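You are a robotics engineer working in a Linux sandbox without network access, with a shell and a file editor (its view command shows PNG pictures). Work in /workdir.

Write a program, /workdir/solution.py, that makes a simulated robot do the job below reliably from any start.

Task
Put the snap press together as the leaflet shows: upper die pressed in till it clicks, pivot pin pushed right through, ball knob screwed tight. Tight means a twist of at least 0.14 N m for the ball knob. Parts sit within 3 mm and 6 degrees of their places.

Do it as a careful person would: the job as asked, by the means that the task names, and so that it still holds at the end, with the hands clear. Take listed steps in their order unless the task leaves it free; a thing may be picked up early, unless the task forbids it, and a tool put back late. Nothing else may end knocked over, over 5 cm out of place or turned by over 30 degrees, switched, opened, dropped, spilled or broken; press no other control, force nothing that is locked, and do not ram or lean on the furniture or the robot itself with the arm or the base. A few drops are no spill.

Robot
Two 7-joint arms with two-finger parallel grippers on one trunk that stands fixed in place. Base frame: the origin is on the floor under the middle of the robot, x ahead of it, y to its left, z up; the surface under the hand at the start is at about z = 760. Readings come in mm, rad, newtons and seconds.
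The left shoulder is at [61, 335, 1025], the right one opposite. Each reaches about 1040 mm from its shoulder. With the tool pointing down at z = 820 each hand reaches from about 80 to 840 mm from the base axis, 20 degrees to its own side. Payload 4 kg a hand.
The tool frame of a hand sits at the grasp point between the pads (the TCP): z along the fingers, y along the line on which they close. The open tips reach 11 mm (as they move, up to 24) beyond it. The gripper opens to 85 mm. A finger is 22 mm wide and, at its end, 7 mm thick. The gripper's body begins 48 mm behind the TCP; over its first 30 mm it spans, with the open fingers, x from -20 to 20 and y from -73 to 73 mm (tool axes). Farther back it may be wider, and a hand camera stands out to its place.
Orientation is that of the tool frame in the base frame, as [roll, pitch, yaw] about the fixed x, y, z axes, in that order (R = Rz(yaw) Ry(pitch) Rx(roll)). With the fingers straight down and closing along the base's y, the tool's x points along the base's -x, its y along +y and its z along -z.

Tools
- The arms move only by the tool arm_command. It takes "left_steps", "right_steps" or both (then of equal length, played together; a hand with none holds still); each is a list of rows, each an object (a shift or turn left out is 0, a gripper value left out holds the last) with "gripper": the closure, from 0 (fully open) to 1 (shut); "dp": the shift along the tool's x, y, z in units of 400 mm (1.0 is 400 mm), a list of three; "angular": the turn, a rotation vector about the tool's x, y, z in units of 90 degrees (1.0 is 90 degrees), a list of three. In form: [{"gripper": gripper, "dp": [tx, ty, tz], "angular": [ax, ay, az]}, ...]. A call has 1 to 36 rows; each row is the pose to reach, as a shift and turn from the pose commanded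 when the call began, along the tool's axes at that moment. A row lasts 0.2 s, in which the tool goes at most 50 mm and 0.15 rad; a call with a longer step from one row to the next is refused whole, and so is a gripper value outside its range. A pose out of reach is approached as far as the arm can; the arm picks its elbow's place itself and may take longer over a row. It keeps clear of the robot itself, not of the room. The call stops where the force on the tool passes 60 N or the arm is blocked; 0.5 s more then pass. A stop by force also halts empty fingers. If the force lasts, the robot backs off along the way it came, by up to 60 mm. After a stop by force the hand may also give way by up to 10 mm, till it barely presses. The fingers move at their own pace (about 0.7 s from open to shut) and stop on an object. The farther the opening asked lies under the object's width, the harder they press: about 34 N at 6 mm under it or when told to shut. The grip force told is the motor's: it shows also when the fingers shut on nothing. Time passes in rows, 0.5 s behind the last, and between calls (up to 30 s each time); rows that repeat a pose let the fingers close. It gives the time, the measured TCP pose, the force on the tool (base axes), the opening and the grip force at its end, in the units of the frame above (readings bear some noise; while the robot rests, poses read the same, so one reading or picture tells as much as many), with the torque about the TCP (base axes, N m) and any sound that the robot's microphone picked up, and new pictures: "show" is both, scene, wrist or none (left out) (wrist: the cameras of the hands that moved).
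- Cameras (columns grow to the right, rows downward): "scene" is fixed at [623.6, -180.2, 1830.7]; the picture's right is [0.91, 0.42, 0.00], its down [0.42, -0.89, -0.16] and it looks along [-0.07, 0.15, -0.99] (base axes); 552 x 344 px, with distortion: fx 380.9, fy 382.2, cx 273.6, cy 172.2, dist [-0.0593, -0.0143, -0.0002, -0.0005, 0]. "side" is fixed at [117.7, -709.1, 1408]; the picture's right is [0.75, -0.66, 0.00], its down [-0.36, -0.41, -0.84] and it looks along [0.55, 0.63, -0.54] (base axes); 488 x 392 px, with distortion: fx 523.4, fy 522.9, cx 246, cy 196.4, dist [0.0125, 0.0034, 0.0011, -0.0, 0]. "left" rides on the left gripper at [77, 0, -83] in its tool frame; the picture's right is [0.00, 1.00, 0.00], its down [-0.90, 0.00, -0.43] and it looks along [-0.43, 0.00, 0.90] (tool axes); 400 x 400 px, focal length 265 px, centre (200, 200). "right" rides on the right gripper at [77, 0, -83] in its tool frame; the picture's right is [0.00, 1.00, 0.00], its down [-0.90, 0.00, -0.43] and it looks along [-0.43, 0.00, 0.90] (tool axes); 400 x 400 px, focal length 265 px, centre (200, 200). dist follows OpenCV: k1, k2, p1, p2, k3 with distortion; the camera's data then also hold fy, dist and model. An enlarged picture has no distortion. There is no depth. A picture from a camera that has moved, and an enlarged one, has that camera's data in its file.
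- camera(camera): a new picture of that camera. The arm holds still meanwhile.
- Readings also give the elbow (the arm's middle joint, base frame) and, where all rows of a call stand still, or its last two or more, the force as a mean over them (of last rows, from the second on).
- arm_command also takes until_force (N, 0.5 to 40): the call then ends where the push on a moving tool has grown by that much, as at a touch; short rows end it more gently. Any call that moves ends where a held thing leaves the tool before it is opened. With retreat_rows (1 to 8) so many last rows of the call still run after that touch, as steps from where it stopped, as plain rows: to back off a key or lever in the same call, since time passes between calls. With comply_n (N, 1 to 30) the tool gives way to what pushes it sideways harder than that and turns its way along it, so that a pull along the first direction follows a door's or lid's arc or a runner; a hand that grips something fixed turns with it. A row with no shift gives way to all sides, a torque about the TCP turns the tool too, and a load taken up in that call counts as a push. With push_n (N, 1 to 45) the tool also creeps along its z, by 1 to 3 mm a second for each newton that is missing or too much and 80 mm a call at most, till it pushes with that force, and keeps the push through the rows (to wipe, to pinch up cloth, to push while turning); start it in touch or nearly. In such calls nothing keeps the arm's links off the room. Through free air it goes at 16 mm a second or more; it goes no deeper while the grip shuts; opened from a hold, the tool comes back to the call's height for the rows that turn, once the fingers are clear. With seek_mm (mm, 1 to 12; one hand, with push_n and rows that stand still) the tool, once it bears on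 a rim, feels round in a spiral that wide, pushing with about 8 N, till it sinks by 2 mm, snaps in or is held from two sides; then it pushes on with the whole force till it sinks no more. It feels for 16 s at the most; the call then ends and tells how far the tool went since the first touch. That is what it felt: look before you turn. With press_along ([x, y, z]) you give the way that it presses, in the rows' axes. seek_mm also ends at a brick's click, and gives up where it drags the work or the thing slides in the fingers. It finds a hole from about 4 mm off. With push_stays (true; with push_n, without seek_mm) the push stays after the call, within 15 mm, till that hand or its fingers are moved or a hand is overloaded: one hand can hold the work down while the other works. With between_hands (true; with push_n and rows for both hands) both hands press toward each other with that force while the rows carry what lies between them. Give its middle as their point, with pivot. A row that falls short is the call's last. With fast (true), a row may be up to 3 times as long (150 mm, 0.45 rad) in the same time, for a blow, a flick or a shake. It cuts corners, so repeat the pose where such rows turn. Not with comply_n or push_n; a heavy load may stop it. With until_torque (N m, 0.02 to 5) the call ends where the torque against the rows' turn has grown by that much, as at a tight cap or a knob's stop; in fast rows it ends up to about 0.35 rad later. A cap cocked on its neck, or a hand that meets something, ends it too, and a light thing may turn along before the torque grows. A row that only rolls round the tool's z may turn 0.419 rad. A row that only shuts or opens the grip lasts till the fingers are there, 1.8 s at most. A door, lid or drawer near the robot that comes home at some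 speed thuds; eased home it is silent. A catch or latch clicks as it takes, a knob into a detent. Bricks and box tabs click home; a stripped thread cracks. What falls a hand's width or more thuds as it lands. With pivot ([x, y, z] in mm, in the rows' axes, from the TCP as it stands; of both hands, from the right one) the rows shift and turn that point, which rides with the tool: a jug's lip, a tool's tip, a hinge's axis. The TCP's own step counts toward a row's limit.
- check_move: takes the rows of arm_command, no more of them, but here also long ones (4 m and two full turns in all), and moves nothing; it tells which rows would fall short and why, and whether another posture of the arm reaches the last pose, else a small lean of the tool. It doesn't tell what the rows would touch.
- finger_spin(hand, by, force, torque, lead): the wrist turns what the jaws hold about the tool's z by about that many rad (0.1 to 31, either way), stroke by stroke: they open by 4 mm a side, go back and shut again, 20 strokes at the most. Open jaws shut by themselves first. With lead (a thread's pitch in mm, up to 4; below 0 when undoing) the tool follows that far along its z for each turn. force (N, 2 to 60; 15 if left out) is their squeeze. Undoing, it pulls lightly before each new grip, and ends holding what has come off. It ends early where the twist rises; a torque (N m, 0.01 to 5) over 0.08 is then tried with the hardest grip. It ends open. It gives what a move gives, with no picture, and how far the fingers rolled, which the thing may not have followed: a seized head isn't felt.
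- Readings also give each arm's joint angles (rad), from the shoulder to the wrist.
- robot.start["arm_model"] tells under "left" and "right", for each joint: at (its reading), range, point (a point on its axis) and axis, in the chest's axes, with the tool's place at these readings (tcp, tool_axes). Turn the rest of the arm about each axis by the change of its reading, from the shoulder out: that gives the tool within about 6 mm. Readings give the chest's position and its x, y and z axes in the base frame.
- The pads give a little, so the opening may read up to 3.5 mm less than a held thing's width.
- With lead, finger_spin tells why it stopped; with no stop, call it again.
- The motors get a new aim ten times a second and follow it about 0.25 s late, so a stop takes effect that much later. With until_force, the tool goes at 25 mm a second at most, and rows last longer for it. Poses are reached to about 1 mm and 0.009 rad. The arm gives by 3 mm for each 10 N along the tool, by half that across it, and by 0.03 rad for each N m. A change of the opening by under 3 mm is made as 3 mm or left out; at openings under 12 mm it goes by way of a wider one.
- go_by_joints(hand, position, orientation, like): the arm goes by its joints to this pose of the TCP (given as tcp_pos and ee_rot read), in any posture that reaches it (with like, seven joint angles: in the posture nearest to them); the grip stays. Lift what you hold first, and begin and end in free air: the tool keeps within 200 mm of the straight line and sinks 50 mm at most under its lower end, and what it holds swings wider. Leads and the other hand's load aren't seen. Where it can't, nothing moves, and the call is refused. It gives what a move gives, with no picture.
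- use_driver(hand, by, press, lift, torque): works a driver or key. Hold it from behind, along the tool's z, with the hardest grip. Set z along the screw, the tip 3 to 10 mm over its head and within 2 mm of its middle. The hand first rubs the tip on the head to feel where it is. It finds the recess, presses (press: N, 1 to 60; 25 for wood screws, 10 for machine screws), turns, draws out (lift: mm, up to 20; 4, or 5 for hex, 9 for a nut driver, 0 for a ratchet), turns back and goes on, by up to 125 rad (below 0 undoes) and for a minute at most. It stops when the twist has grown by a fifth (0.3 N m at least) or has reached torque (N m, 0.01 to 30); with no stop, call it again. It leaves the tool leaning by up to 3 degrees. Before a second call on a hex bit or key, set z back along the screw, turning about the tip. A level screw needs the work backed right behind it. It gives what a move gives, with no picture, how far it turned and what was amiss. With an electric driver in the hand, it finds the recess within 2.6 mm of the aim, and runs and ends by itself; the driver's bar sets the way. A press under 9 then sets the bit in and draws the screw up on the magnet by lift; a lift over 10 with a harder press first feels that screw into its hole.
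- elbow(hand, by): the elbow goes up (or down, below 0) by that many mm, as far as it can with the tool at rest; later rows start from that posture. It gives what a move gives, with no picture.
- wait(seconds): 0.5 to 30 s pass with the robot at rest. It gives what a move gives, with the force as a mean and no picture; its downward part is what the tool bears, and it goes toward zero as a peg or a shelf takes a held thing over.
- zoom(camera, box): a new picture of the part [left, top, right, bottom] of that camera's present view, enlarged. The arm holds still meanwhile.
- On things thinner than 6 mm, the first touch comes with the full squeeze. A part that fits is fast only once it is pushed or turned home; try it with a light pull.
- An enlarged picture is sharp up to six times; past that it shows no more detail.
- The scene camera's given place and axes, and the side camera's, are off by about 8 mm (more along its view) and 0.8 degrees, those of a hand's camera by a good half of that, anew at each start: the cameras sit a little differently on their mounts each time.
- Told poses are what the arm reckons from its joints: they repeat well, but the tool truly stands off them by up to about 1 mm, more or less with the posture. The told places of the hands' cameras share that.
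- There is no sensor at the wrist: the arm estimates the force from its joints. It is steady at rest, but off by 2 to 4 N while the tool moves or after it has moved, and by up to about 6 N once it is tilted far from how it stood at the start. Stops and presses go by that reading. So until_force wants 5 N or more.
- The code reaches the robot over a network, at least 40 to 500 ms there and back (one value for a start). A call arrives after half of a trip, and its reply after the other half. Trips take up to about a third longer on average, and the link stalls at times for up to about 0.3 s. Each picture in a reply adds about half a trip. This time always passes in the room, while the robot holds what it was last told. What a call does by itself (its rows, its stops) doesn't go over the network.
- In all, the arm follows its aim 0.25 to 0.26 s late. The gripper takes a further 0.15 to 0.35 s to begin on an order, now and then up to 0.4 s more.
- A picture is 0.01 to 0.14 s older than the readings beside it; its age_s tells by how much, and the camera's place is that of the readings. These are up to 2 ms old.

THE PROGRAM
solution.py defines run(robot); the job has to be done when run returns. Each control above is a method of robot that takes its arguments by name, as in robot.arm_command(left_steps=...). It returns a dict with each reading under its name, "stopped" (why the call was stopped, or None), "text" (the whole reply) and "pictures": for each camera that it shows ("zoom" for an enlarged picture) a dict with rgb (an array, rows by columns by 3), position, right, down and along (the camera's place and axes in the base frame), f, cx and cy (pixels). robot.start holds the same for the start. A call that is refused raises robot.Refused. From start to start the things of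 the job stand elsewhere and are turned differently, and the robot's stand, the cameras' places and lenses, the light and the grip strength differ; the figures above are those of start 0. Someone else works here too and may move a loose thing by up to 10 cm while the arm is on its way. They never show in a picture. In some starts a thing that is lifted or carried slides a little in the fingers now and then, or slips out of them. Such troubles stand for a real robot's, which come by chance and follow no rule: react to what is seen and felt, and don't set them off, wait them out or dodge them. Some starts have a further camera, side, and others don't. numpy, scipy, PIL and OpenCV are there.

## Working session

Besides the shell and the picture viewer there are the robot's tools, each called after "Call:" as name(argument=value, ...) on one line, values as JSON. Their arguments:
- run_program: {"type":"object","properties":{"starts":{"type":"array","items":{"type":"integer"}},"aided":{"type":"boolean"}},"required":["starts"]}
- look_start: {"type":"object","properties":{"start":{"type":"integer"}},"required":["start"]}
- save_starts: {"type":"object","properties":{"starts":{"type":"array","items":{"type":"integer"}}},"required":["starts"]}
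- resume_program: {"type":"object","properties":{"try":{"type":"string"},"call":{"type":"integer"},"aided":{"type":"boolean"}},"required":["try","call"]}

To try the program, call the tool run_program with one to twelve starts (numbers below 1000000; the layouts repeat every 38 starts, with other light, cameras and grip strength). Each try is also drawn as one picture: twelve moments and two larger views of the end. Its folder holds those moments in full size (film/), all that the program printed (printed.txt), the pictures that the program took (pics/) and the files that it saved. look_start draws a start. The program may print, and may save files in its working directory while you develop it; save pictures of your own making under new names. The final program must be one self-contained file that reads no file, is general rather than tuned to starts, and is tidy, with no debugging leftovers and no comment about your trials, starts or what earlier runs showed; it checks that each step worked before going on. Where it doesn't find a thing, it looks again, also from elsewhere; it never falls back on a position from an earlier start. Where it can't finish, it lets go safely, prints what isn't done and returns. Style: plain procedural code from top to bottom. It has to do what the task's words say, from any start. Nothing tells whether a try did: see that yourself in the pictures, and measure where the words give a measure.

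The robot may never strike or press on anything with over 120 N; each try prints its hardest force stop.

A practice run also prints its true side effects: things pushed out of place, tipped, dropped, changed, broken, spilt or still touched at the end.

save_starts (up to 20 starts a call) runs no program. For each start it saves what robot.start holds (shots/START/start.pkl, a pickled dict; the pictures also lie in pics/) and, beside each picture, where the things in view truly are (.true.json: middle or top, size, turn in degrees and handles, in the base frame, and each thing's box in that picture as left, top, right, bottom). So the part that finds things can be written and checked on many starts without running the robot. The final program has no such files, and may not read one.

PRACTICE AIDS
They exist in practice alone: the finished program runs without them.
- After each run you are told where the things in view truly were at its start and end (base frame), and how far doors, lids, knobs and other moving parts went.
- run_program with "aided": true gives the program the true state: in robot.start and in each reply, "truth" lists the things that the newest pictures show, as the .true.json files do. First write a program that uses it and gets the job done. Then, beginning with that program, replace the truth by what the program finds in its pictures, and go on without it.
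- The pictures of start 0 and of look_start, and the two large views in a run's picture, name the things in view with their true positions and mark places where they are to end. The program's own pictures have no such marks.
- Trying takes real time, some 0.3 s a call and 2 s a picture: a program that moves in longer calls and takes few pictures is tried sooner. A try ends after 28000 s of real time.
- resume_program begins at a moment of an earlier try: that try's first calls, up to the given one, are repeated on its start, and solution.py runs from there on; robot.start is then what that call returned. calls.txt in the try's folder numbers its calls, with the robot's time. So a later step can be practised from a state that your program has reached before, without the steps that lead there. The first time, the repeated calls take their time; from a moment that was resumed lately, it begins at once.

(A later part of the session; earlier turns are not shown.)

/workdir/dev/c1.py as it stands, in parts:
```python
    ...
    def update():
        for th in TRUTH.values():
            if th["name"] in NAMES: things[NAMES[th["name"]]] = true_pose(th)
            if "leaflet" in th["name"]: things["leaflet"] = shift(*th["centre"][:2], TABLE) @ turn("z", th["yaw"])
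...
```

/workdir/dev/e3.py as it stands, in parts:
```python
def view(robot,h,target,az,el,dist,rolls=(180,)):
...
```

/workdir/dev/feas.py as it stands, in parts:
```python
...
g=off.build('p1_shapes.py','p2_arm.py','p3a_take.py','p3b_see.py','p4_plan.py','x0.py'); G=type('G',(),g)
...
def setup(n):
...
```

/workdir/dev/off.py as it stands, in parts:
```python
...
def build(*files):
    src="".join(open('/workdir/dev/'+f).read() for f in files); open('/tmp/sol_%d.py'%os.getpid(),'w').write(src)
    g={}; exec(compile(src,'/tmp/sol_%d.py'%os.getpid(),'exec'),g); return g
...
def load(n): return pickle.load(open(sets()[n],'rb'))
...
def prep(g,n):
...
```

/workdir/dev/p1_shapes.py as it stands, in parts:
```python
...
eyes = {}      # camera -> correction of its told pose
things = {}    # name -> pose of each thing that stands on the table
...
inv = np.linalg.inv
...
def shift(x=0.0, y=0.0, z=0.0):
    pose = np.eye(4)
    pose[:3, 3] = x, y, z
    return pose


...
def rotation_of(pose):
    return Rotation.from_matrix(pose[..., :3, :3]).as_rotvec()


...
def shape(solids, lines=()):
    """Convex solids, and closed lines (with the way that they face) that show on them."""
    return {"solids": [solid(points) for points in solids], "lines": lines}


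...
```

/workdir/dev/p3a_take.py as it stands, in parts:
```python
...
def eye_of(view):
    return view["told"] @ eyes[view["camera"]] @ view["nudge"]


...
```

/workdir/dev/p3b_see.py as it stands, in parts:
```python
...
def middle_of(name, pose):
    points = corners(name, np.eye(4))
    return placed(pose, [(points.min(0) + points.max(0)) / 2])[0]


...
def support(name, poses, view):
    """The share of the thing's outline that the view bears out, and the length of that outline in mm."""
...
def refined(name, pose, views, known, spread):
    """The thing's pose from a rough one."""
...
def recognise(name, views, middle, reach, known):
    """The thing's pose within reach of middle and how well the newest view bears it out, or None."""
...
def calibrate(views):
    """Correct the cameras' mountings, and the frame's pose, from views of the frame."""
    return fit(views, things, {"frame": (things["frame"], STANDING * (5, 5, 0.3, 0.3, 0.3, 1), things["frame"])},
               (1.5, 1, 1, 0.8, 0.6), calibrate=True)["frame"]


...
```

View /workdir/start0/pics/000_side.png

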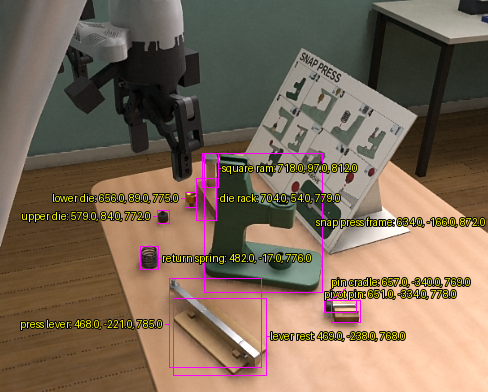

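```bash
cd /workdir/runs; for d in 024_* 023_* 025_*; do echo $d $(ls -l --time-style=full-iso $d | awk '{print substr($7,1,8)}' | sort | sed -n '2p;$p') $(tail -1 $d/printed.txt | cut -c1-30) "|" $(tail -1 $d/calls.txt | cut -c1-60); done; ls 025_start38 | head -100; cat 025_start38/printed.txt | cut -c1-220
```

```text
024_start38 00:00:00 19:23:28 right pin True 2.3 | 62 105.9 s go_by_joints
024_start40 00:00:00 19:23:24 right pin True 2.1 | 49 77.0 s go_by_joints
024_start41 00:00:00 19:23:09 right pin True 2.2 | 61 94.1 s go_by_joints
024_start42 00:00:00 19:23:39 right pin True 3.6 | 71 119.6 s go_by_joints
024_start43 00:00:00 19:23:41 right pin True 2.9 | 72 120.1 s go_by_joints
024_start44 00:00:00 19:23:01 right pin True 4.3 | 58 85.9 s go_by_joints
024_start45 00:00:00 19:23:37 right pin True 2.9 | 62 93.0 s go_by_joints
024_start46 00:00:00 19:23:26 right pin True 2.1 | 66 100.7 s go_by_joints
024_start47 00:00:00 19:23:12 right pin True 3.3 | 66 104.5 s go_by_joints
024_start48 00:00:00 19:23:12 right pin True 2.8 | 62 104.4 s go_by_joints
023_start39 00:00:00 19:20:58 right pin True 2.0 | 60 85.2 s go_by_joints
023_start42 00:00:00 19:20:04 KeyError: 'die rack' | 17 18.5 s zoom
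025_start38 00:00:00 20:43:18 knob 8.749156167290009 | 1057 1880.5 s zoom
calls.txt
film
film.png
pics
printed.txt
solution.py
state_140.pkl
state_235.pkl
state_381.pkl
state_506.pkl
state_54.pkl
state_586.pkl
state_698.pkl
state_761.pkl
state_827.pkl
v01_survey.jpg
v01_survey.pkl
v02_survey.jpg
v02_survey.pkl
v03_r_lowerdie.jpg
v03_r_lowerdie.pkl
v04_m_lowerdie.jpg
v04_m_lowerdie.pkl
v05_m_lowerdie.jpg
v05_m_lowerdie.pkl
v06_r_spring.jpg
v06_r_spring.pkl
v07_survey.jpg
v07_survey.pkl
v08_r_spring.jpg
v08_r_spring.pkl
v09_m_spring.jpg
v09_m_spring.pkl
v10_m_spring.jpg
v10_m_spring.pkl
v11_r_ram.jpg
v11_r_ram.pkl
v12_m_ram.jpg
v12_m_ram.pkl
v13_m_ram.jpg
v13_m_ram.pkl
v14_m_ram.jpg
v14_m_ram.pkl
v15_m_ram.jpg
v15_m_ram.pkl
v16_r_upperdie.jpg
v16_r_upperdie.pkl
v17_m_upperdie.jpg
v17_m_upperdie.pkl
v18_m_upperdie.jpg
v18_m_upperdie.pkl
v19_m_upperdie.jpg
v19_m_upperdie.pkl
v20_r_lever.jpg
v20_r_lever.pkl
v21_m_lever.jpg
v21_m_lever.pkl
v22_m_lever.jpg
v22_m_lever.pkl
v23_r_pin.jpg
v23_r_pin.pkl
v24_m_pin.jpg
v24_m_pin.pkl
v25_m_pin.jpg
v25_m_pin.pkl
v26_m_pin.jpg
v26_m_pin.pkl
v27_m_pin.jpg
v27_m_pin.pkl
v28_m_pin.jpg
v28_m_pin.pkl
v29_m_pin.jpg
v29_m_pin.pkl
v30_m_pin.jpg
v30_m_pin.pkl
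v31_m_pin.jpg
v31_m_pin.pkl
v32_m_pin.jpg
v32_m_pin.pkl
v33_r_knob.jpg
v33_r_knob.pkl
v34_m_knob.jpg
v34_m_knob.pkl
v35_m_knob.jpg
v35_m_knob.pkl
v36_m_knob.jpg
v36_m_knob.pkl
v37_m_knob.jpg
v37_m_knob.pkl
[15 31s] v01_survey lea[899 -38 892] fra[ 623 -153  872] kno[686  21 778] low[646  96 775] lev[ 463 -209  782] ram[705 103 812] spr[475  -9 776] pin[ 640 -318  778] upp[570  91 772]
[54 102s] calibrated [ 650.99 -191.33  759.98] 125.9 [0.85 0.88 0.9  0.87 0.62 0.72 0.62] truth [634.0, -166.0, 872.0] y126.0 t0
[54 108s] v02_survey lea[909 -52 893] kno[689   6 804] low[657  82 775] lev[ 472 -222  782] ram[717  89 812] spr[483 -22 776] pin[ 650 -334  778] upp[581  77 772]
[54 108s] ===== lower die
[64 124s]  v03_r_lowerdie [656.2  87.9 775.5] z[0. 0. 1.] sup 0.97 truth [656.0, 89.0, 775.0] y101.0 t0
[64 125s]  plan right body slope 28 cost 0.8 18
[85 146s]  grip right lower die 32.4 -> 23.8 [0.2 1.7 0.8]
[118 211s]  v04_m_lowerdie moved [-4.3   0.7   0.58] [ 0.1 -1.   0.2] sup [1. 1. 1.] [0.94 0.94 0.97] frame moved [-1.3  0.1]
[140 240s]  v05_m_lowerdie moved [-0.73  1.1  -0.76] [-0.5 -0.1 -0. ] sup [1. 1.] [0.74 0.75] frame moved [ 1.2 -0.4]
[140 240s]  check lower die 0.98 d[-0.01  0.42 -0.88] tilt[ 0.5 -0.2] yaw -0.1 truth [652.0, -190.0, 801.0] y-161.0 t0
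lower die 0.9751061405753728
[140 240s] ===== spring
[143 244s]  v06_r_spring None truth [462.0, -90.0, 776.0] y-117.0 t0
[157 273s]  v07_survey kno[689   6 804] lev[ 472 -222  782] ram[717  89 812] spr[465 -94 776] pin[ 651 -332  778] upp[581  78 772]
[165 293s]  v08_r_spring [461.8 -89.5 775.9] z[-0. -0.  1.] sup 0.95 truth [462.0, -90.0, 776.0] y-117.0 t0
[165 294s]  plan right top slope 89 cost 0.3 11
[183 313s]  grip right spring 39.6 -> 30.2 [ 0.9 -0.3  1.2]
[214 403s]  v09_m_spring moved [-2.41  0.79  6.62] [-1.4 -2.9 -0.2] sup [0.9  0.74 0.8 ] [0.79 0.83 0.89] frame moved [ 0.7 -0.2]
[227 419s]  ease r went -0.1 short 1.88 F [-0.15 -0.37  4.5 ]
[235 428s]  v10_m_spring moved [0.61 0.63 0.79] [-0.1 -1.5 -0.3] sup [0.91 0.99] [0.84 0.91] frame moved [ 0.2 -0.4]
[235 428s]  check spring 1.10 d[-0.18 -0.82  0.72] tilt[1.1 1.2] yaw -0.3 truth [652.0, -189.0, 928.0] y-99.0 t0
spring 1.1002391674658798
[235 428s] ===== ram
[245 442s]  v11_r_ram [717.7  96.  812.4] z[ 0. -0.  1.] sup 0.94 truth [718.0, 97.0, 812.0] y-108.0 t180
[245 445s]  plan right head slope 60 cost 1.3 78
[265 467s]  grip right ram 42.8 -> 32.0 [0.6 0.5 1.1]
[291 522s]  v12_m_ram moved [-2.29 -0.62  0.47] [ 0.1  0.1 -0.4] sup [0.85 0.89 0.84] [0.27 0.81 0.94] frame moved [-0.6  0.6]
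[304 540s]  ease r went 0.1 short 45.37 F [-0.89 -0.21  2.4 ]
[326 583s]  v13_m_ram moved [ 0.44 -0.47  0.07] [-0.6  0.  -0.7] sup [0.81 0.87 0.9 ] [0.27 0.91 0.83] frame moved [ 0.  -0.4]
[340 602s]  ease r went 0.0 short 45.00 F [-0.95 -0.28  2.5 ]
[362 642s]  v14_m_ram moved [-0.19 -1.02 -0.58] [-0.2  0.1 -0.7] sup [0.44 0.91 0.87] [0.18 0.85 0.94] frame moved [-0.9  0.1]
[381 672s]  v15_m_ram moved [-1.71  2.02 -1.9 ] [ 0.7 -1.3  0. ] sup [0.68 0.56] [0.22 0.9 ] frame moved [-0.8  0.3]
[381 672s]  check ram 4.36 d[ 3.37 -1.34 -2.06] tilt[0.2 1.5] yaw 0.4 truth [652.0, -190.0, 910.0] y-54.0 t180
ram 4.355013659120963
[381 672s] ===== upper die
[390 683s]  v16_r_upperdie [578.5  82.8 772.5] z[-0. -0.  1.] sup 0.98 truth [579.0, 84.0, 772.0] y-133.0 t180
[390 683s]  plan left stem slope 89 cost 7.5 8
[402 695s]  grip left upper die 16.9 -> 7.6 [ 0.4  0.5 -0.5]
[415 717s]  v17_m_upperdie moved [0.8  0.19 0.68] [-1.1  0.5  0. ] sup [0.86 0.86] [0.9  0.87] frame moved [ 1.1 -0. ]
[427 731s]  grip right upper die 30.2 -> 22.0 [4.2 3.2 1. ]
[462 800s]  v18_m_upperdie moved [ 0.91  0.88 -3.22] [0.2 1.  0.1] sup [0.99 0.95 0.98] [0.7  0.88 0.57] frame moved [-0.2  0.3]
[473 824s]  press l 12 z 982.2 [np.float64(11.7), np.float64(0.0)]
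[484 859s]  press l 13 z 982.3 [np.float64(12.6), np.float64(-5.7)]
[485 864s]  press r 8 z 854.8 [np.float64(12.9), np.float64(-7.3)]
[486 870s]  press l 19 z 982.1 [np.float64(18.7), np.float64(-6.7)]
[487 877s]  press r 14 z 855.1 [np.float64(18.8), np.float64(-14.5)]
[488 883s]  press l 25 z 982.1 [np.float64(25.1), np.float64(-14.7)]
[489 890s]  TEXT heard: snap
[489 890s]  press r 20 z 856.3 [np.float64(25.4), np.float64(-20.1)]
[490 895s]  press r 2 z 856.0 [np.float64(24.8), np.float64(-3.0)]
[506 925s]  v19_m_upperdie moved [-0.12  1.16 -0.42] [-0.5  0.1  0.1] sup [1.   0.74] [0.8  0.85] frame moved [1.  0.1]
[506 925s]  check upper die 1.04 d[-0.05 -0.69 -0.57] tilt[ 0.4 -0.4] yaw 0.2 truth [652.0, -190.0, 860.0] y9.0 t180
upper die 1.0353713819267518
[506 925s] ===== lever
[514 943s]  v20_r_lever [ 466.8 -226.2  790.2] z[ 0.06 -0.01  1.  ] sup 0.70 truth [468.0, -221.0, 785.0] y-88.0 t0
[514 944s]  plan right -95 slope 69 cost 0.6 36
[529 967s]  grip right lever 20.5 -> 11.9 [-2.4 -0.1  2.3]
[561 1079s]  v21_m_lever moved [3.21 1.07 8.52] [-0.1 -0.7  0.4] sup [0.89 0.9  0.9 ] [0.75 0.87 0.76] frame moved [-0.4 -0.2]
[586 1114s]  v22_m_lever moved [ 0.25 -0.48 -3.41] [0.2 0.2 0.2] sup [0.88 0.91] [0.8  0.26] frame moved [0.7 0.4]
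[586 1114s]  check lever 4.18 d[-1.18 -0.06 -3.08] tilt[-0.3 -0. ] yaw 0.2 truth [655.0, -192.0, 974.0] y127.0 t0
lever 4.17576396386863
[586 1114s] ===== pin
[591 1126s]  v23_r_pin [ 648.1 -333.5  775.6] z[-0.75  0.66 -0.  ] sup 0.89 truth [651.0, -334.0, 778.0] y-131.0 t90
[591 1126s]  plan left head slope 59 cost 2.1 8
[616 1156s]  grip left pin 26.6 -> 17.3 [ 0.5 -0.1 -0.6]
[640 1207s]  v24_m_pin moved [ 2.04 -0.11 -1.37] [-0.3 -2.7  0.2] sup [0.99 0.93 0.99] [0.51 0.79 0.86] frame moved [0.1 0.4]
[666 1251s]  v25_m_pin moved [-0.87  0.37 -0.13] [ 0.  -0.6 -0.2] sup [0.98 0.94 0.96] [0.39 0.92 0.73] frame moved [-0.1  0.7]
[688 1292s]  v26_m_pin moved [0.22 0.38 0.01] [-0.4 -1.8  0.3] sup [0.98 0.93 0.94] [0.39 0.72 0.83] frame moved [0.8 0.5]
the pin didn't go in
[698 1308s] ===== pin
[712 1338s]  v27_m_pin moved [ 0.98  0.21 -1.37] [ 0.2 -1.8 -0.3] sup [0.96 0.98 0.88] [0.33 0.9  0.76] frame moved [-0.5 -1.4]
[729 1370s]  v28_m_pin moved [ 0.28 -0.03  1.33] [ 0.1  0.  -0.2] sup [0.96 0.82 0.8 ] [0.89 0.9  0.82] frame moved [-0.6 -0.4]
[751 1412s]  v29_m_pin moved [-0.07 -0.03  0.4 ] [-0.3  0.1  0.3] sup [0.96 0.84 0.86] [0.91 0.83 0.85] frame moved [-0.8  0.4]
the pin didn't go in
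[761 1423s] ===== pin
[778 1450s]  v30_m_pin moved [ 0.12 -0.44 -0.75] [ 0.1  0.2 -0.4] sup [0.92 0.83 0.97] [0.87 0.81 0.78] frame moved [ 0.3 -0.4]
[799 1487s]  v31_m_pin moved [-0.32  0.52  0.08] [ 0.2  0.1 -0.2] sup [0.99 0.95 0.88] [0.88 0.6  0.85] frame moved [-0.6 -0.3]
[827 1527s]  v32_m_pin moved [ 1.51 -0.52 -0.52] [-0.8  1.   0. ] sup [0.81 0.91] [0.89 0.76] frame moved [-0.1 -0.1]
[827 1527s]  check pin 1.78 d[-1.08 -1.05  0.6 ] tilt[ 0.2 -1.3] yaw -0.1 truth [605.0, -120.0, 968.0] y126.0 t91
pin 1.7810095350841224
[827 1527s] ===== knob
[839 1544s]  v33_r_knob [689.9  10.2 804.6] z[-0. -0.  1.] sup 1.00 truth [690.0, 11.0, 804.0] y-108.0 t0
[839 1544s]  plan right 75 slope 74 cost 0.4 16
[863 1571s]  grip right knob 44.3 -> 35.3 [0.7 0.1 0.7]
[891 1631s]  v34_m_knob moved [-0.39  1.26 -0.46] [-0.4  1.1 -0.1] sup [0.8  0.97 0.96] [0.9 0.  0. ] frame moved [ 1.2 -1.3]
[903 1651s]  ease r went 2.5 short 3.74 F [-1.09 -1.32  6.7 ]
[909 1667s]  ease r went 5.0 short 3.79 F [-2.05 -1.62  8.19]
[915 1683s]  ease r went 3.4 short 3.94 F [ 0.07 -1.42  6.2 ]
[921 1697s]  ease r went 1.5 short 4.01 F [ 1.05 -1.26  5.6 ]
[927 1713s]  ease r went 1.4 short 3.94 F [4.95 0.38 2.51]
[933 1727s]  ease r went 2.7 short 3.73 F [ 0.88 -0.64  5.2 ]
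[939 1742s]  ease r went 2.8 short 3.70 F [0.72 0.33 6.2 ]
[966 1788s]  v35_m_knob moved [ 0.87 -0.02 -1.05] [ 0.   0.6 -0.1] sup [0.89 0.97 0.43] [0.91 0.   0.  ] frame moved [ 0.4 -0.4]
[978 1810s]  ease r went 1.0 short 4.19 F [-0.1   0.06  5.6 ]
[984 1825s]  ease r went 1.4 short 4.03 F [-1.92  0.26  4.6 ]
[990 1839s]  ease r went 2.0 short 4.18 F [0.18 1.46 5.6 ]
[996 1855s]  ease r went 2.5 short 3.91 F [0.01 1.58 6.6 ]
[1002 1869s]  ease r went 1.7 short 4.17 F [ 2.17 -0.22  3.81]
[1008 1883s]  ease r went 1.4 short 4.03 F [-0.48  1.07  6.4 ]
[1014 1898s]  ease r went 1.5 short 4.28 F [-2.92  1.1   6.39]
[1041 1945s]  v36_m_knob moved [-0.53  0.11  3.19] [-0.8  2.6 -0.3] sup [0.74 1.   0.93] [0.91 0.   0.  ] frame moved [-0.   0.2]
[1050 1958s]  ease r went 0.0 short 1.76 F [-0.9  -0.22  3.4 ]
[1057 1968s]  v37_m_knob moved [-1.08  1.28  0.92] [-0.2  0.3  0. ] sup [0.75 0.72] [0.91 0.  ] frame moved [0.4 0.2]
[1057 1968s]  check knob 8.75 d[1.53 0.81 8.58] tilt[ 0.2 -0.4] yaw -0.1 truth [713.0, -269.0, 1005.0] y-163.0 t0
knob 8.749156167290009
```

```bash
cd /workdir/runs; ls 025_start38/pics | head -50 | tr '\n' ' '; cat 025_start38/pics/023*.json 2>/dev/null | head -30; ls 024_start40 024_start40/pics | tr '\n' ' '; cat ../dev/feas.py ../dev/off.py; sed -n 1,60p 025_start38/calls.txt | awk '{printf "%s ", $0}' | cut -c1-1800
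```

```text
000_left.json 000_left.png 000_right.json 000_right.png 000_scene.json 000_scene.png 000_side.json 000_side.png 008_scene.json 008_scene.png 009_zoom.json 009_zoom.png 010_zoom.json 010_zoom.png 011_zoom.json 011_zoom.png 012_zoom.json 012_zoom.png 013_zoom.json 013_zoom.png 014_zoom.json 014_zoom.png 015_zoom.json 015_zoom.png 016_zoom.json 016_zoom.png 017_zoom.json 017_zoom.png 024_zoom.json 024_zoom.png 031_zoom.json 031_zoom.png 036_zoom.json 036_zoom.png 045_zoom.json 045_zoom.png 054_zoom.json 054_zoom.png 058_zoom.json 058_zoom.png 065_zoom.json 065_zoom.png 076_zoom.json 076_zoom.png 082_zoom.json 082_zoom.png 094_zoom.json 094_zoom.png 1004_zoom.json 1004_zoom.png 024_start40: calls.txt film film.png pics printed.txt solution.py views.pkl  024_start40/pics: 000_left.json 000_left.png 000_right.json 000_right.png 000_scene.json 000_scene.png 000_side.json 000_side.png 006_scene.json 006_scene.png 007_zoom.json 007_zoom.png 008_zoom.json 008_zoom.png 009_zoom.json 009_zoom.png 010_zoom.json 010_zoom.png 011_zoom.json 011_zoom.png 012_zoom.json 012_zoom.png 018_zoom.json 018_zoom.png 022_zoom.json 022_zoom.png 025_zoom.json 025_zoom.png 027_zoom.json 027_zoom.png 030_zoom.json 030_zoom.png 032_zoom.json 032_zoom.png 035_zoom.json 035_zoom.png 037_zoom.json 037_zoom.png 044_zoom.json 044_zoom.png 047_zoom.json 047_zoom.png 050_zoom.json 050_zoom.png 053_zoom.json 053_zoom.png 055_zoom.json 055_zoom.png import sys,json,glob,pickle,time,numpy as np
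sys.path.insert(0,'/workdir/dev'); import off
g=off.build('p1_shapes.py','p2_arm.py','p3a_take.py','p3b_see.py','p4_plan.py','x0.py'); G=type('G',(),g)
shift,turn=g['shift'],g['turn']
V=off.load(40)
def setup(n):
    T={}
    for f in glob.glob(f'/workdir/shots/{n}/**/*.true.json',recursive=True):
        d=json.load(open(f))
        for t in (d if isinstance(d,list) else d.get('things',[])): T[t['name']]=t
    s=pickle.load(open(f'/workdir/shots/{n}/start.pkl','rb'))
    g['link'].update(V['link'],left_opening=30,right_opening=30)
    for h in ('left','right'):
        g['arms'][h]=g['load_arm'](V['arm_model'][h],np.array(V['chest'])); g['arms'][h]['parked']=g['posture'](h)
    th=g['things']; th.clear(); g['fitted'].clear(); g['held'].clear()
    for k,t in T.items():
        if k in g['NAMES']: th[g['NAMES'][k]]=g['true_pose'](t)
        if 'leaflet' in k: th['leaflet']=shift(*t['centre'][:2],760)@turn('z',t['yaw'])
        if k=='press lever' and t['tilt']>60: th['lever']=shift(*t['centre'][:2],0)@turn('z',t['yaw'])@g['laid']('lever',turn('x',90))
        if k=='press lever' and 0<t['tilt']<60: th['lever']=g['raised'](th['lever'],8)
    if 'ram' not in th: return False
    y=T['square ram']['yaw']
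    th['rack']=shift(*(th['ram'][:2,3]+th['knob'][:2,3])/2,760)@turn('z',y)
    if 'leaflet' not in th: th['leaflet']=shift(*th['ram'][:2,3],760)@turn('z',y)@shift(80,230,0)
    th['cradle']=shift(*th['pin'][:2,3],760)@turn('z',g['heading'](th['pin']@g['FLAT']))@shift(x=21)
    g['link']['places']=np.array([th[k][:3,3] for k in list(g['SEATS'])+['frame']])
    return True
def desc(name,grip): 
    p=grip['pose']; return '%s/%d%s'%(grip['zone'],round(np.degrees(np.arcsin(-p[2,2]))),'f' if p[2,0]<-0.01 else '')
if __name__=='__main__':
  for n in map(int,sys.argv[1:]):
    if not setup(n): continue
    out=[]; t0=time.time()
    for name in g['SEATS']:
        on=g['onward_costs'](name); plans=g['plan_fetch'](name,on)
        if not plans: out.append('%s:NONE(seat %s)'%(name[:3],[round(float(on[h].min()),1) for h in on]))
        else:
            c,h,grip,path,q=plans[0]; pose=np.linalg.inv(g['things'][name])@path[2]; d='%s:%s %s %.1f'%(name[:3],h[0],desc(name,grip),c)
            P=g['things'].pop(name)
            for _ in range(3):
                direct=g['plan_seat'](h,name,dict(grip,pose=pose))[0]
                if np.isfinite(direct): break
                g['held'][h]=(name,np.linalg.inv(pose),grip['width']); m=g['plan_meeting'](h,on); g['held'].clear()
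                if m is None: d+=' >FAIL'; break
                h=g['OTHER'][h]; grip,pose=m[2],m[3]; d+=' >%s %s'%(h[0],desc(name,grip))
            out.append(d)
        g['things'].pop(name,None); g['fitted'][name]=g['SEATS'][name]
    c,p,q,h=min(((*g['plan_strokes'](h,k),h) for h in ('left','right') for k in g['GRIPS']['knob']),key=lambda x:x[0]); p=p[1]; out.append('scr:%s %d %.1f'%(h[0],round(np.degrees(np.arcsin(-p[2,2]))),c))
    print(n,' | '.join(out),'%.0fs'%(time.time()-t0),flush=True)
import sys,glob,pickle,json,os
def build(*files):
    src="".join(open('/workdir/dev/'+f).read() for f in files); open('/tmp/sol_%d.py'%os.getpid(),'w').write(src)
    g={}; exec(compile(src,'/tmp/sol_%d.py'%os.getpid(),'exec'),g); return g
def sets():
    return {int(f.split('start')[1].split('/')[0]):f for f in sorted(glob.glob('/workdir/runs/02[345]_start*/views.pkl'))}
def load(n): return pickle.load(open(sets()[n],'rb'))
def mont(ims,cols,out,size=None):
    import cv2,numpy as np
    if size: ims=[cv2.resize(i,size,interpolation=cv2.INTER_AREA) for i in ims]
    ims=list(ims)
    while len(ims)%cols: ims.append(ims[0]*0)
    cv2.imwrite(out,np.vstack([np.hstack(ims[i:i+cols]) for i in range(0,len(ims),cols)])[...,::-1])
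def prep(g,n):
    import numpy as np
    V=load(n)
    g['eyes'].update(scene=np.eye(4),left=np.eye(4),right=np.eye(4))
    for k,v in V.items():
        for w in (v if isinstance(v,list) else [v]):
            if isinstance(w,dict) and 'rgb' in w: w.setdefault('nudge',np.eye(4))
    T={g['NAMES'][k]:g['true_pose'](t) for k,t in V['truth'].items() if k in g['NAMES']}
    for k,t in V['truth'].items():
        if 'leaflet' in k: T['leaflet']=g['shift'](*t['centre'][:2],760)@g['turn']('z',t['yaw'])
    return V,T
def overlay(g,view,poses,names=None,gamma=0.75,k=1):
    import numpy as np,cv2
    im=(255*(view['rgb']/255.)**gamma).astype(np.uint8).copy()
    if k!=1: im=cv2.resize(im,None,fx=k,fy=k,interpolation=cv2.INTER_CUBIC)
    for name in names or poses:
        P,W=g['outline'](name,poses,view)
        if len(P)==0: continue
        s,nr,sz=g['across'](view,P,W); ok=g['edge_gaps'](view,s,nr)[0]<1+0.4/sz
        for p,o in zip((s+0.5)*k-0.5,ok): cv2.circle(im,(int(round(p[0])),int(round(p[1]))),1 if k>1 else 0,(0,255,255) if o else (255,0,255),-1)
    return im
1 2.1 s go_by_joints 2 4.2 s go_by_joints 3 6.2 s go_by_joints 4 8.3 s go_by_joints 5 11.5 s go_by_joints 6 11.7 s camera 7 12.2 s zoom 8 12.7 s zoom 9 13.2 s zoom 10 13.7 s zoom 11 14.1 s zoom 12 14.6 s zoom 13 15.0 s zoom 14 15.5 s zoom 15 16.0 s zoom 16 37.4 s go_by_joints 17 39.3 s go_by_joints 18 41.1 s go_by_joints 19 42.9 s go_by_joints 20 43.1 s zoom 21 46.6 s go_by_joints 22 49.3 s go_by_joints 23 52.0 s go_by_joints 24 54.7 s go_by_joints 25 54.9 s zoom 26 61.1 s go_by_joints 27 66.2 s go_by_joints 28 66.5 s zoom 29 70.8 s go_by_joints 30 72.7 s go_by_joints 31 74.7 s go_by_joints 32 76.6 s go_by_joints 33 78.6 s go_by_joints 34 81.5 s go_by_joints 35 81.8 s zoom 36 84.8 s go_by_joints 37 86.6 s go_by_joints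 38 88.9 s go_by_joints 39 90.5 s go_by_joints 40 92.8 s go_by_joints 41 94.9 s go_by_joints 42 95.1 s zoom 43 99.2 s go_by_joints 44 102.2 s go_by_joints 45 102.5 s zoom 46 107.3 s go_by_joints 47 110.5 s go_by_joints 48 112.7 s go_by_joints 49 114.9 s go_by_joints 50 115.2 s zoom 51 117.7 s go_by_joints 52 119.6 s go_by_joints 53 121.4 s go_by_joints 54 123.1 s go_by_joints 55 132.8 s go_by_joints 56 134.7 s go_by_joints 57 136.7 s go_by_joints 58 138.8 s go_by_joints 59 139.1 s zoom 60 141.8 s go_by_joints 
```

```bash
cd /workdir/dev; cat > /tmp/k90.py <<'E'
import sys; sys.path.insert(0,'/workdir/dev')
import feas; from feas import *
for n in range(0,20):
    try:
        if not setup(n): continue
    except Exception as e: print(n,'x'); continue
    for name in list(g['SEATS'])[:-1]:
        g['things'].pop(name,None); g['fitted'][name]=g['SEATS'][name]
    g['things'].pop('knob')
    out=[]
    for k in g['GRIPS']['knob'][::2]:
        out.append('%d:'%k['zone']+'/'.join('%.1f'%g['plan_strokes'](h,k)[0] for h in ('left','right')))
    print(n,g['before_seat']('knob',0)[:2,3].round(),' '.join(out))
E
python3 /tmp/k90.py; python3 - <<'E'
import pickle
V=pickle.load(open('/workdir/runs/024_start40/views.pkl','rb'))
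for k,v in V.items(): print(k, type(v), len(v) if hasattr(v,'__len__') else '', [ (w['camera'],w['rgb'].shape) for w in v] if isinstance(v,list) and isinstance(v[0],dict) else '')
E
cat ../runs/025_start38/pics/024_zoom.json | head -50 | tr -d '\n '
```

```text
0 [ 710. -271.] 90:inf/inf 75:inf/0.5 60:inf/0.8 45:inf/1.3 30:inf/3.1
1 [474. 158.] 90:0.3/inf 75:0.5/0.5 60:1.0/0.8 45:2.5/1.4 30:inf/3.1
2 [ 635. -109.] 90:inf/2.3 75:inf/0.5 60:1.1/0.8 45:1.4/2.1 30:3.2/inf
3 [596. 147.] 90:0.7/inf 75:0.5/inf 60:0.9/0.8 45:1.8/1.3 30:inf/inf
4 [616.  10.] 90:inf/inf 75:0.5/0.5 60:0.8/0.8 45:2.1/2.3 30:inf/3.2
5 [755. -94.] 90:inf/inf 75:inf/inf 60:inf/1.0 45:inf/1.7 30:inf/inf
6 [ 683. -151.] 90:inf/inf 75:inf/0.5 60:inf/0.8 45:1.6/1.3 30:inf/3.1
7 [528. -11.] 90:0.8/0.7 75:0.5/0.5 60:0.8/0.8 45:1.9/1.5 30:inf/3.7
8 [687. 114.] 90:inf/inf 75:1.0/inf 60:0.8/3.0 45:2.1/1.2 30:inf/3.5
9 [784.  19.] 90:inf/inf 75:inf/inf 60:inf/inf 45:1.5/1.5 30:inf/inf
10 [ 666. -156.] 90:inf/3.2 75:inf/0.5 60:inf/0.8 45:1.5/2.1 30:4.4/inf
12 [574. -79.] 90:inf/0.7 75:0.9/0.5 60:0.8/0.9 45:1.7/1.7 30:inf/3.8
13 [669.  39.] 90:inf/inf 75:1.2/inf 60:0.8/0.8 45:1.3/1.3 30:3.0/3.7
14 [ 493. -214.] 90:inf/0.3 75:2.5/0.5 60:0.8/1.1 45:1.3/2.6 30:4.1/inf
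15 [572. 144.] 90:0.5/inf 75:0.5/inf 60:0.9/0.8 45:1.8/1.6 30:inf/3.2
16 [ 623. -155.] 90:inf/1.0 75:inf/0.5 60:2.2/0.8 45:1.3/1.8 30:3.6/inf
17 [ 556. -204.] 90:inf/0.3 75:inf/0.5 60:1.0/0.9 45:1.3/2.0 30:inf/inf
18 [511.  33.] 90:0.4/0.8 75:0.5/0.5 60:0.9/0.9 45:1.8/1.6 30:inf/3.7
19 [451. 103.] 90:0.3/0.9 75:0.5/0.5 60:1.0/0.9 45:2.5/1.6 30:inf/inf
scene <class 'dict'> 6 
truth0 <class 'dict'> 11 
('frame', 'left') <class 'list'> 3 [('left', (400, 400, 3)), ('left', (400, 400, 3)), ('left', (400, 400, 3))]
lower die <class 'dict'> 7 
ram <class 'dict'> 7 
upper die <class 'dict'> 7 
spring <class 'dict'> 7 
knob <class 'dict'> 7 
('frame', 'right') <class 'list'> 3 [('right', (400, 400, 3)), ('right', (400, 400, 3)), ('right', (400, 400, 3))]
lever <class 'dict'> 7 
pin <class 'dict'> 7 
arm_model <class 'dict'> 2 
chest <class 'list'> 3 
link <class 'dict'> 16 
timing <class 'list'> 29 
truth <class 'dict'> 13 
{"position":[647.8,53.3,1099.2],"right":[-0.9852,0.1712,0.0019],"down":[0.1302,0.7557,-0.642],"along":[-0.1113,-0.6322,-0.7668],"f":509.8,"cx":205.6,"cy":179.8,"age_s":0.029}
```

```bash
cd /workdir/dev; cat x0.py | head -40; cat > /tmp/cal.py <<'E'
import sys,time; sys.path.insert(0,'/workdir/dev')
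import off, numpy as np
np.set_printoptions(precision=2,suppress=True,linewidth=220)
g=off.build('p1_shapes.py','p2_arm.py','p3a_take.py','p3b_see.py','x0.py'); globals().update({k:v for k,v in g.items() if not k.startswith('__')})
def amt(P): return np.r_[P[:3,3],np.degrees(rotation_of(P))]
def sight2(view):
    found = recognise("frame", [view], middle_of("frame", things["frame"]), 45, {})
    if found is None: return False
    pose = refined("frame", found[0], [view], {}, np.array([4,4,5,.7,.7,.5]))
    view["nudge"] = view["nudge"] @ inv(eye_of(view)) @ things["frame"] @ inv(pose) @ eye_of(view)
    return support("frame", things, view)[0] > 0.5
for n in map(int,sys.argv[1:]):
  for f in (sight_frame,sight2):
    V,T=off.prep(g,n); things.clear(); t=time.time()
    things['frame']=shift(5,-8,0)@T['frame']
    views=[V['scene']]+V[('frame','left')]+V[('frame','right')]
    ok=[f(v) for v in views]; views=[v for v,o in zip(views,ok) if o]
    s0=np.array([support('frame',things,v)[0] for v in views])
    things['frame']=calibrate(views)
    print(n,f.__name__[:6],s0,np.array([support('frame',things,v)[0] for v in views]),amt(inv(T['frame'])@things['frame'])[[0,1,5]],'L',amt(eyes['left']),'R',amt(eyes['right']),'nud',np.abs([amt(v['nudge']) for v in views]).max(0)[[0,1,2]],'%.0fs'%(time.time()-t),flush=True)
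E
python3 /tmp/cal.py 38 40 41 42 43 > /tmp/c1.txt & python3 /tmp/cal.py 44 45 46 47 48 > /tmp/c2.txt; wait; cat /tmp/c1.txt /tmp/c2.txt
```

```text
# ---- experiment helpers (aided)
import pickle, time
np.set_printoptions(precision=2, suppress=True, linewidth=170)
PICS = []
TRUTH = {}
NAMES = {"snap press frame": "frame", "lower die": "lower die", "return spring": "spring", "square ram": "ram", "press lever": "lever",
         "pivot pin": "pin", "upper die": "upper die", "ball knob": "knob", "die rack": "rack", "pin cradle": "cradle"}
_call = call
def call(control, **arguments):
    t = time.time()
    reply = _call(control, **arguments)
    for th in reply.get("truth") or []: TRUTH[th["name"]] = th
    link["n"] = link.get("n", 0) + 1
    if reply["stopped"] and "as much as was asked" not in reply["stopped"]: print("   [%d] stopped:" % link["n"], control, reply["stopped"])
    extra = [l for l in reply["text"].split("\n") if not l.startswith(("left_", "right_", "time_s", "chest", "truth", "stop", "left joints", "right joints")) and len(l) < 400 and l.strip()]
    if extra and control not in ("zoom", "camera") and link.get("talk"): print("   [%d]" % link["n"], control, extra)
    return reply
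def true_pose(th):
    n = NAMES[th["name"]]; c = th["centre"]; P = shift(c[0], c[1], th["foot_top_z"][0]) @ turn("z", th["yaw"])
    if n == "frame": P = P @ shift(x=-30)
    if n == "lever": P = P @ shift(87.5, 0, 11)
    if n == "pin": P = shift(*c) @ turn("z", th["yaw"]) @ turn("x", 90) @ shift(z=13)
    return P
def from_truth(robot):
    for th in robot.start["truth"]:
        TRUTH[th["name"]] = th
        if th["name"] in NAMES: things[NAMES[th["name"]]] = true_pose(th)
def show_truth(*names):
    call("camera", camera="scene")
    if "side" in eyes: call("camera", camera="side")
    for k, th in TRUTH.items():
        if any(n in k for n in names): print("   truth", k, th["centre"], th["yaw"], th["tilt"], th["foot_top_z"])
def xsnap(camera, P, half):
    pic = link["robot"].start["pictures"].get(camera) or call("camera", camera=camera)["pictures"][camera]
    if camera in HANDS: C = tool(camera) @ CAMERA
    else:
        C = shift(*pic["position"]); C[:3, :3] = np.array([pic["right"], pic["down"], pic["along"]]).T
    q = placed(inv(C), [P])[0]; H, W = pic["rgb"].shape[:2]
    u, v = np.array([pic["cx"], pic["cy"]]) + pic["f"] * q[:2] / q[2]; w = min(max(W / 12, pic["f"] * half / q[2]), W / 2); h = w * H / W
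38 sight_ [0.78 0.86 0.84 0.89 0.58 0.9  0.64] [0.85 0.91 0.89 0.96 0.64 0.89 0.69] [-0.5   1.15 -0.24] L [-2.59  1.44  0.21 -0.02  0.28  0.4 ] R [-6.2   3.71  0.95 -0.22  0.16  0.02] nud [0.65 0.85 0.27] 10s
38 sight2 [0.84 0.9  0.9  0.95 0.78 0.93 0.77] [0.87 0.92 0.9  0.95 0.77 0.93 0.84] [-0.34  1.21 -0.17] L [-2.65  1.5   0.12 -0.02  0.29  0.36] R [-5.3   5.5   6.69  0.04 -0.02 -0.36] nud [0.61 0.75 0.22] 12s
40 sight_ [0.85 0.63 0.59 0.46 0.88 0.8  0.49] [0.88 0.74 0.86 0.83 0.88 0.91 0.82] [-1.23 -0.01  0.46] L [-8.35 -2.98  6.26  0.2   0.15 -0.17] R [-2.99  0.66 -0.28  0.71  0.21  0.21] nud [0.55 0.61 0.16] 12s
40 sight2 [0.85 0.67 0.87 0.56 0.88 0.92 0.82] [0.82 0.78 0.88 0.83 0.89 0.9  0.82] [-0.96 -0.02  0.46] L [-8.07 -2.75  6.92  0.22  0.09 -0.15] R [-3.24  0.07 -0.48  0.65  0.24  0.19] nud [0.37 0.6  0.27] 12s
41 sight_ [0.88 0.83 0.93 0.9  0.74 0.82 0.89] [0.92 0.89 0.94 0.91 0.82 0.86 0.91] [-0.36 -0.33 -0.45] L [ 0.29  3.11  0.73 -0.11 -0.09  0.01] R [ 2.69  2.77  2.25 -0.28  0.15  0.02] nud [0.26 0.21 0.19] 11s
41 sight2 [0.91 0.89 0.94 0.88 0.81 0.86 0.9 ] [0.93 0.89 0.94 0.91 0.82 0.86 0.91] [-0.36 -0.32 -0.45] L [ 0.28  3.1   0.73 -0.11 -0.09  0.02] R [ 2.69  2.78  2.24 -0.28  0.14  0.02] nud [0.26 0.21 0.19] 14s
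42 sight_ [0.9  0.4  0.91 0.56 0.72 0.51 0.89] [0.91 0.81 0.92 0.68 0.76 0.86 0.92] [0.24 0.25 0.18] L [-2.33 -4.59  5.95 -0.04 -0.05 -0.42] R [-3.54 -4.36 -1.99 -0.12  0.2   0.09] nud [0.52 0.37 0.26] 14s
42 sight2 [0.89 0.85 0.93 0.87 0.76 0.51 0.92] [0.91 0.84 0.89 0.84 0.77 0.85 0.93] [0.58 0.12 0.19] L [ 0.08 -5.85  8.05 -0.25 -0.36 -0.33] R [-3.57 -4.19 -1.99 -0.11  0.21  0.09] nud [0.83 0.33 0.49] 14s
43 sight_ [0.87 0.81 0.67 0.69 0.83 0.77 0.72] [0.86 0.83 0.83 0.86 0.95 0.82 0.71] [ 0.18 -0.93 -0.25] L [-2.4   4.36 -5.1  -0.07  0.19  0.09] R [1.87 0.62 5.15 0.06 0.24 0.34] nud [0.32 0.6  0.82] 11s
43 sight2 [0.85 0.81 0.8  0.85 0.95 0.87 0.8 ] [0.86 0.82 0.84 0.85 0.95 0.87 0.79] [ 0.54 -0.6  -0.31] L [-2.33  4.61 -5.07 -0.04  0.22  0.11] R [2.66 0.92 6.44 0.11 0.07 0.38] nud [0.26 0.07 0.14] 13s
44 sight_ [0.9  0.69 0.9  0.79 0.79 0.71 0.88] [0.92 0.83 0.96 0.85 0.92 0.84 0.92] [-0.36  0.19 -0.5 ] L [0.37 0.61 4.59 0.23 0.27 0.29] R [-0.46 -3.06 -3.97 -0.34 -0.18  0.52] nud [0.34 0.21 0.24] 11s
44 sight2 [0.92 0.82 0.97 0.85 0.92 0.83 0.92] [0.92 0.83 0.96 0.84 0.91 0.83 0.92] [-0.45  0.2  -0.45] L [1.77 1.01 4.79 0.3  0.07 0.24] R [-0.38 -3.03 -3.96 -0.33 -0.18  0.49] nud [0.15 0.21 0.27] 14s
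45 sight_ [0.91 0.84 0.71 0.81 0.78 0.83 0.74] [0.93 0.83 0.85 0.9  0.8  0.85 0.93] [-0.31 -0.27  0.22] L [-4.96 -3.93  0.32 -0.21  0.3  -0.56] R [ 1.08 -2.38 -4.03  0.16  0.17 -0.46] nud [0.33 0.33 0.2 ] 10s
45 sight2 [0.93 0.84 0.84 0.89 0.81 0.86 0.93] [0.93 0.83 0.85 0.9  0.81 0.86 0.93] [-0.44 -0.14  0.13] L [-4.86 -3.89  0.33 -0.21  0.29 -0.53] R [ 2.31 -1.62 -3.96  0.27 -0.   -0.38] nud [0.22 0.28 0.28] 14s
46 sight_ [0.88 0.75 0.8  0.82 0.79 0.59 0.7 ] [0.94 0.85 0.88 0.89 0.83 0.91 0.87] [ 0.31 -0.83  0.02] L [ 1.85  1.9   0.17  0.06 -0.76  0.21] R [-1.71 -7.03 -3.41 -0.13  0.49  0.02] nud [0.64 0.3  0.38] 12s
46 sight2 [0.88 0.85 0.89 0.89 0.82 0.95 0.9 ] [0.94 0.85 0.89 0.89 0.82 0.94 0.88] [ 0.19 -0.96  0.02] L [ 2.03  1.95  0.11  0.06 -0.77  0.21] R [-1.53 -7.47 -3.77 -0.2   0.45  0.04] nud [0.6  0.28 0.3 ] 14s
47 sight_ [0.88 0.85 0.57 0.7  0.7  0.81 0.71] [0.93 0.88 0.95 0.84 0.95 0.86 0.8 ] [ 0.51  0.53 -0.34] L [-1.98  4.01 -1.47 -0.4  -0.15 -0.04] R [-4.44 -1.09 -6.79  0.01  0.14 -0.4 ] nud [0.78 0.4  0.3 ] 11s
47 sight2 [0.93 0.86 0.95 0.83 0.95 0.84 0.74] [0.93 0.88 0.95 0.84 0.95 0.86 0.79] [ 0.5   0.53 -0.34] L [-1.98  4.   -1.46 -0.4  -0.15 -0.04] R [-4.44 -1.1  -6.8   0.01  0.14 -0.4 ] nud [0.78 0.4  0.3 ] 14s
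48 sight_ [0.9  0.78 0.68 0.74 0.49 0.7  0.65] [0.93 0.86 0.88 0.86 0.84 0.92 0.9 ] [-0.85  0.48  0.22] L [ 0.82  0.47  4.7   0.11 -0.4  -0.27] R [-4.24 -2.55 -8.99  0.06  0.    0.08] nud [0.55 0.24 0.23] 10s
48 sight2 [0.87 0.84 0.87 0.89 0.84 0.92 0.9 ] [0.93 0.86 0.88 0.86 0.84 0.92 0.9 ] [-0.83  0.47  0.22] L [ 0.87  0.48  4.7   0.11 -0.41 -0.27] R [-4.25 -2.55 -9.    0.06  0.    0.08] nud [0.56 0.24 0.24] 11s
```

```bash
cd /workdir/runs/025_start38; python3 - <<'E'
import cv2,numpy as np
ims=[cv2.imread(f) for f in ('v20_r_lever.jpg','v21_m_lever.jpg','v22_m_lever.jpg','v34_m_knob.jpg')]
ims=[cv2.copyMakeBorder(i,0,0,0,1800-i.shape[1],cv2.BORDER_CONSTANT) for i in ims]
cv2.imwrite('/tmp/a.jpg',cv2.resize(np.vstack(ims),None,fx=.8,fy=.8,interpolation=cv2.INTER_AREA))
E
```

```text
(no output)
```

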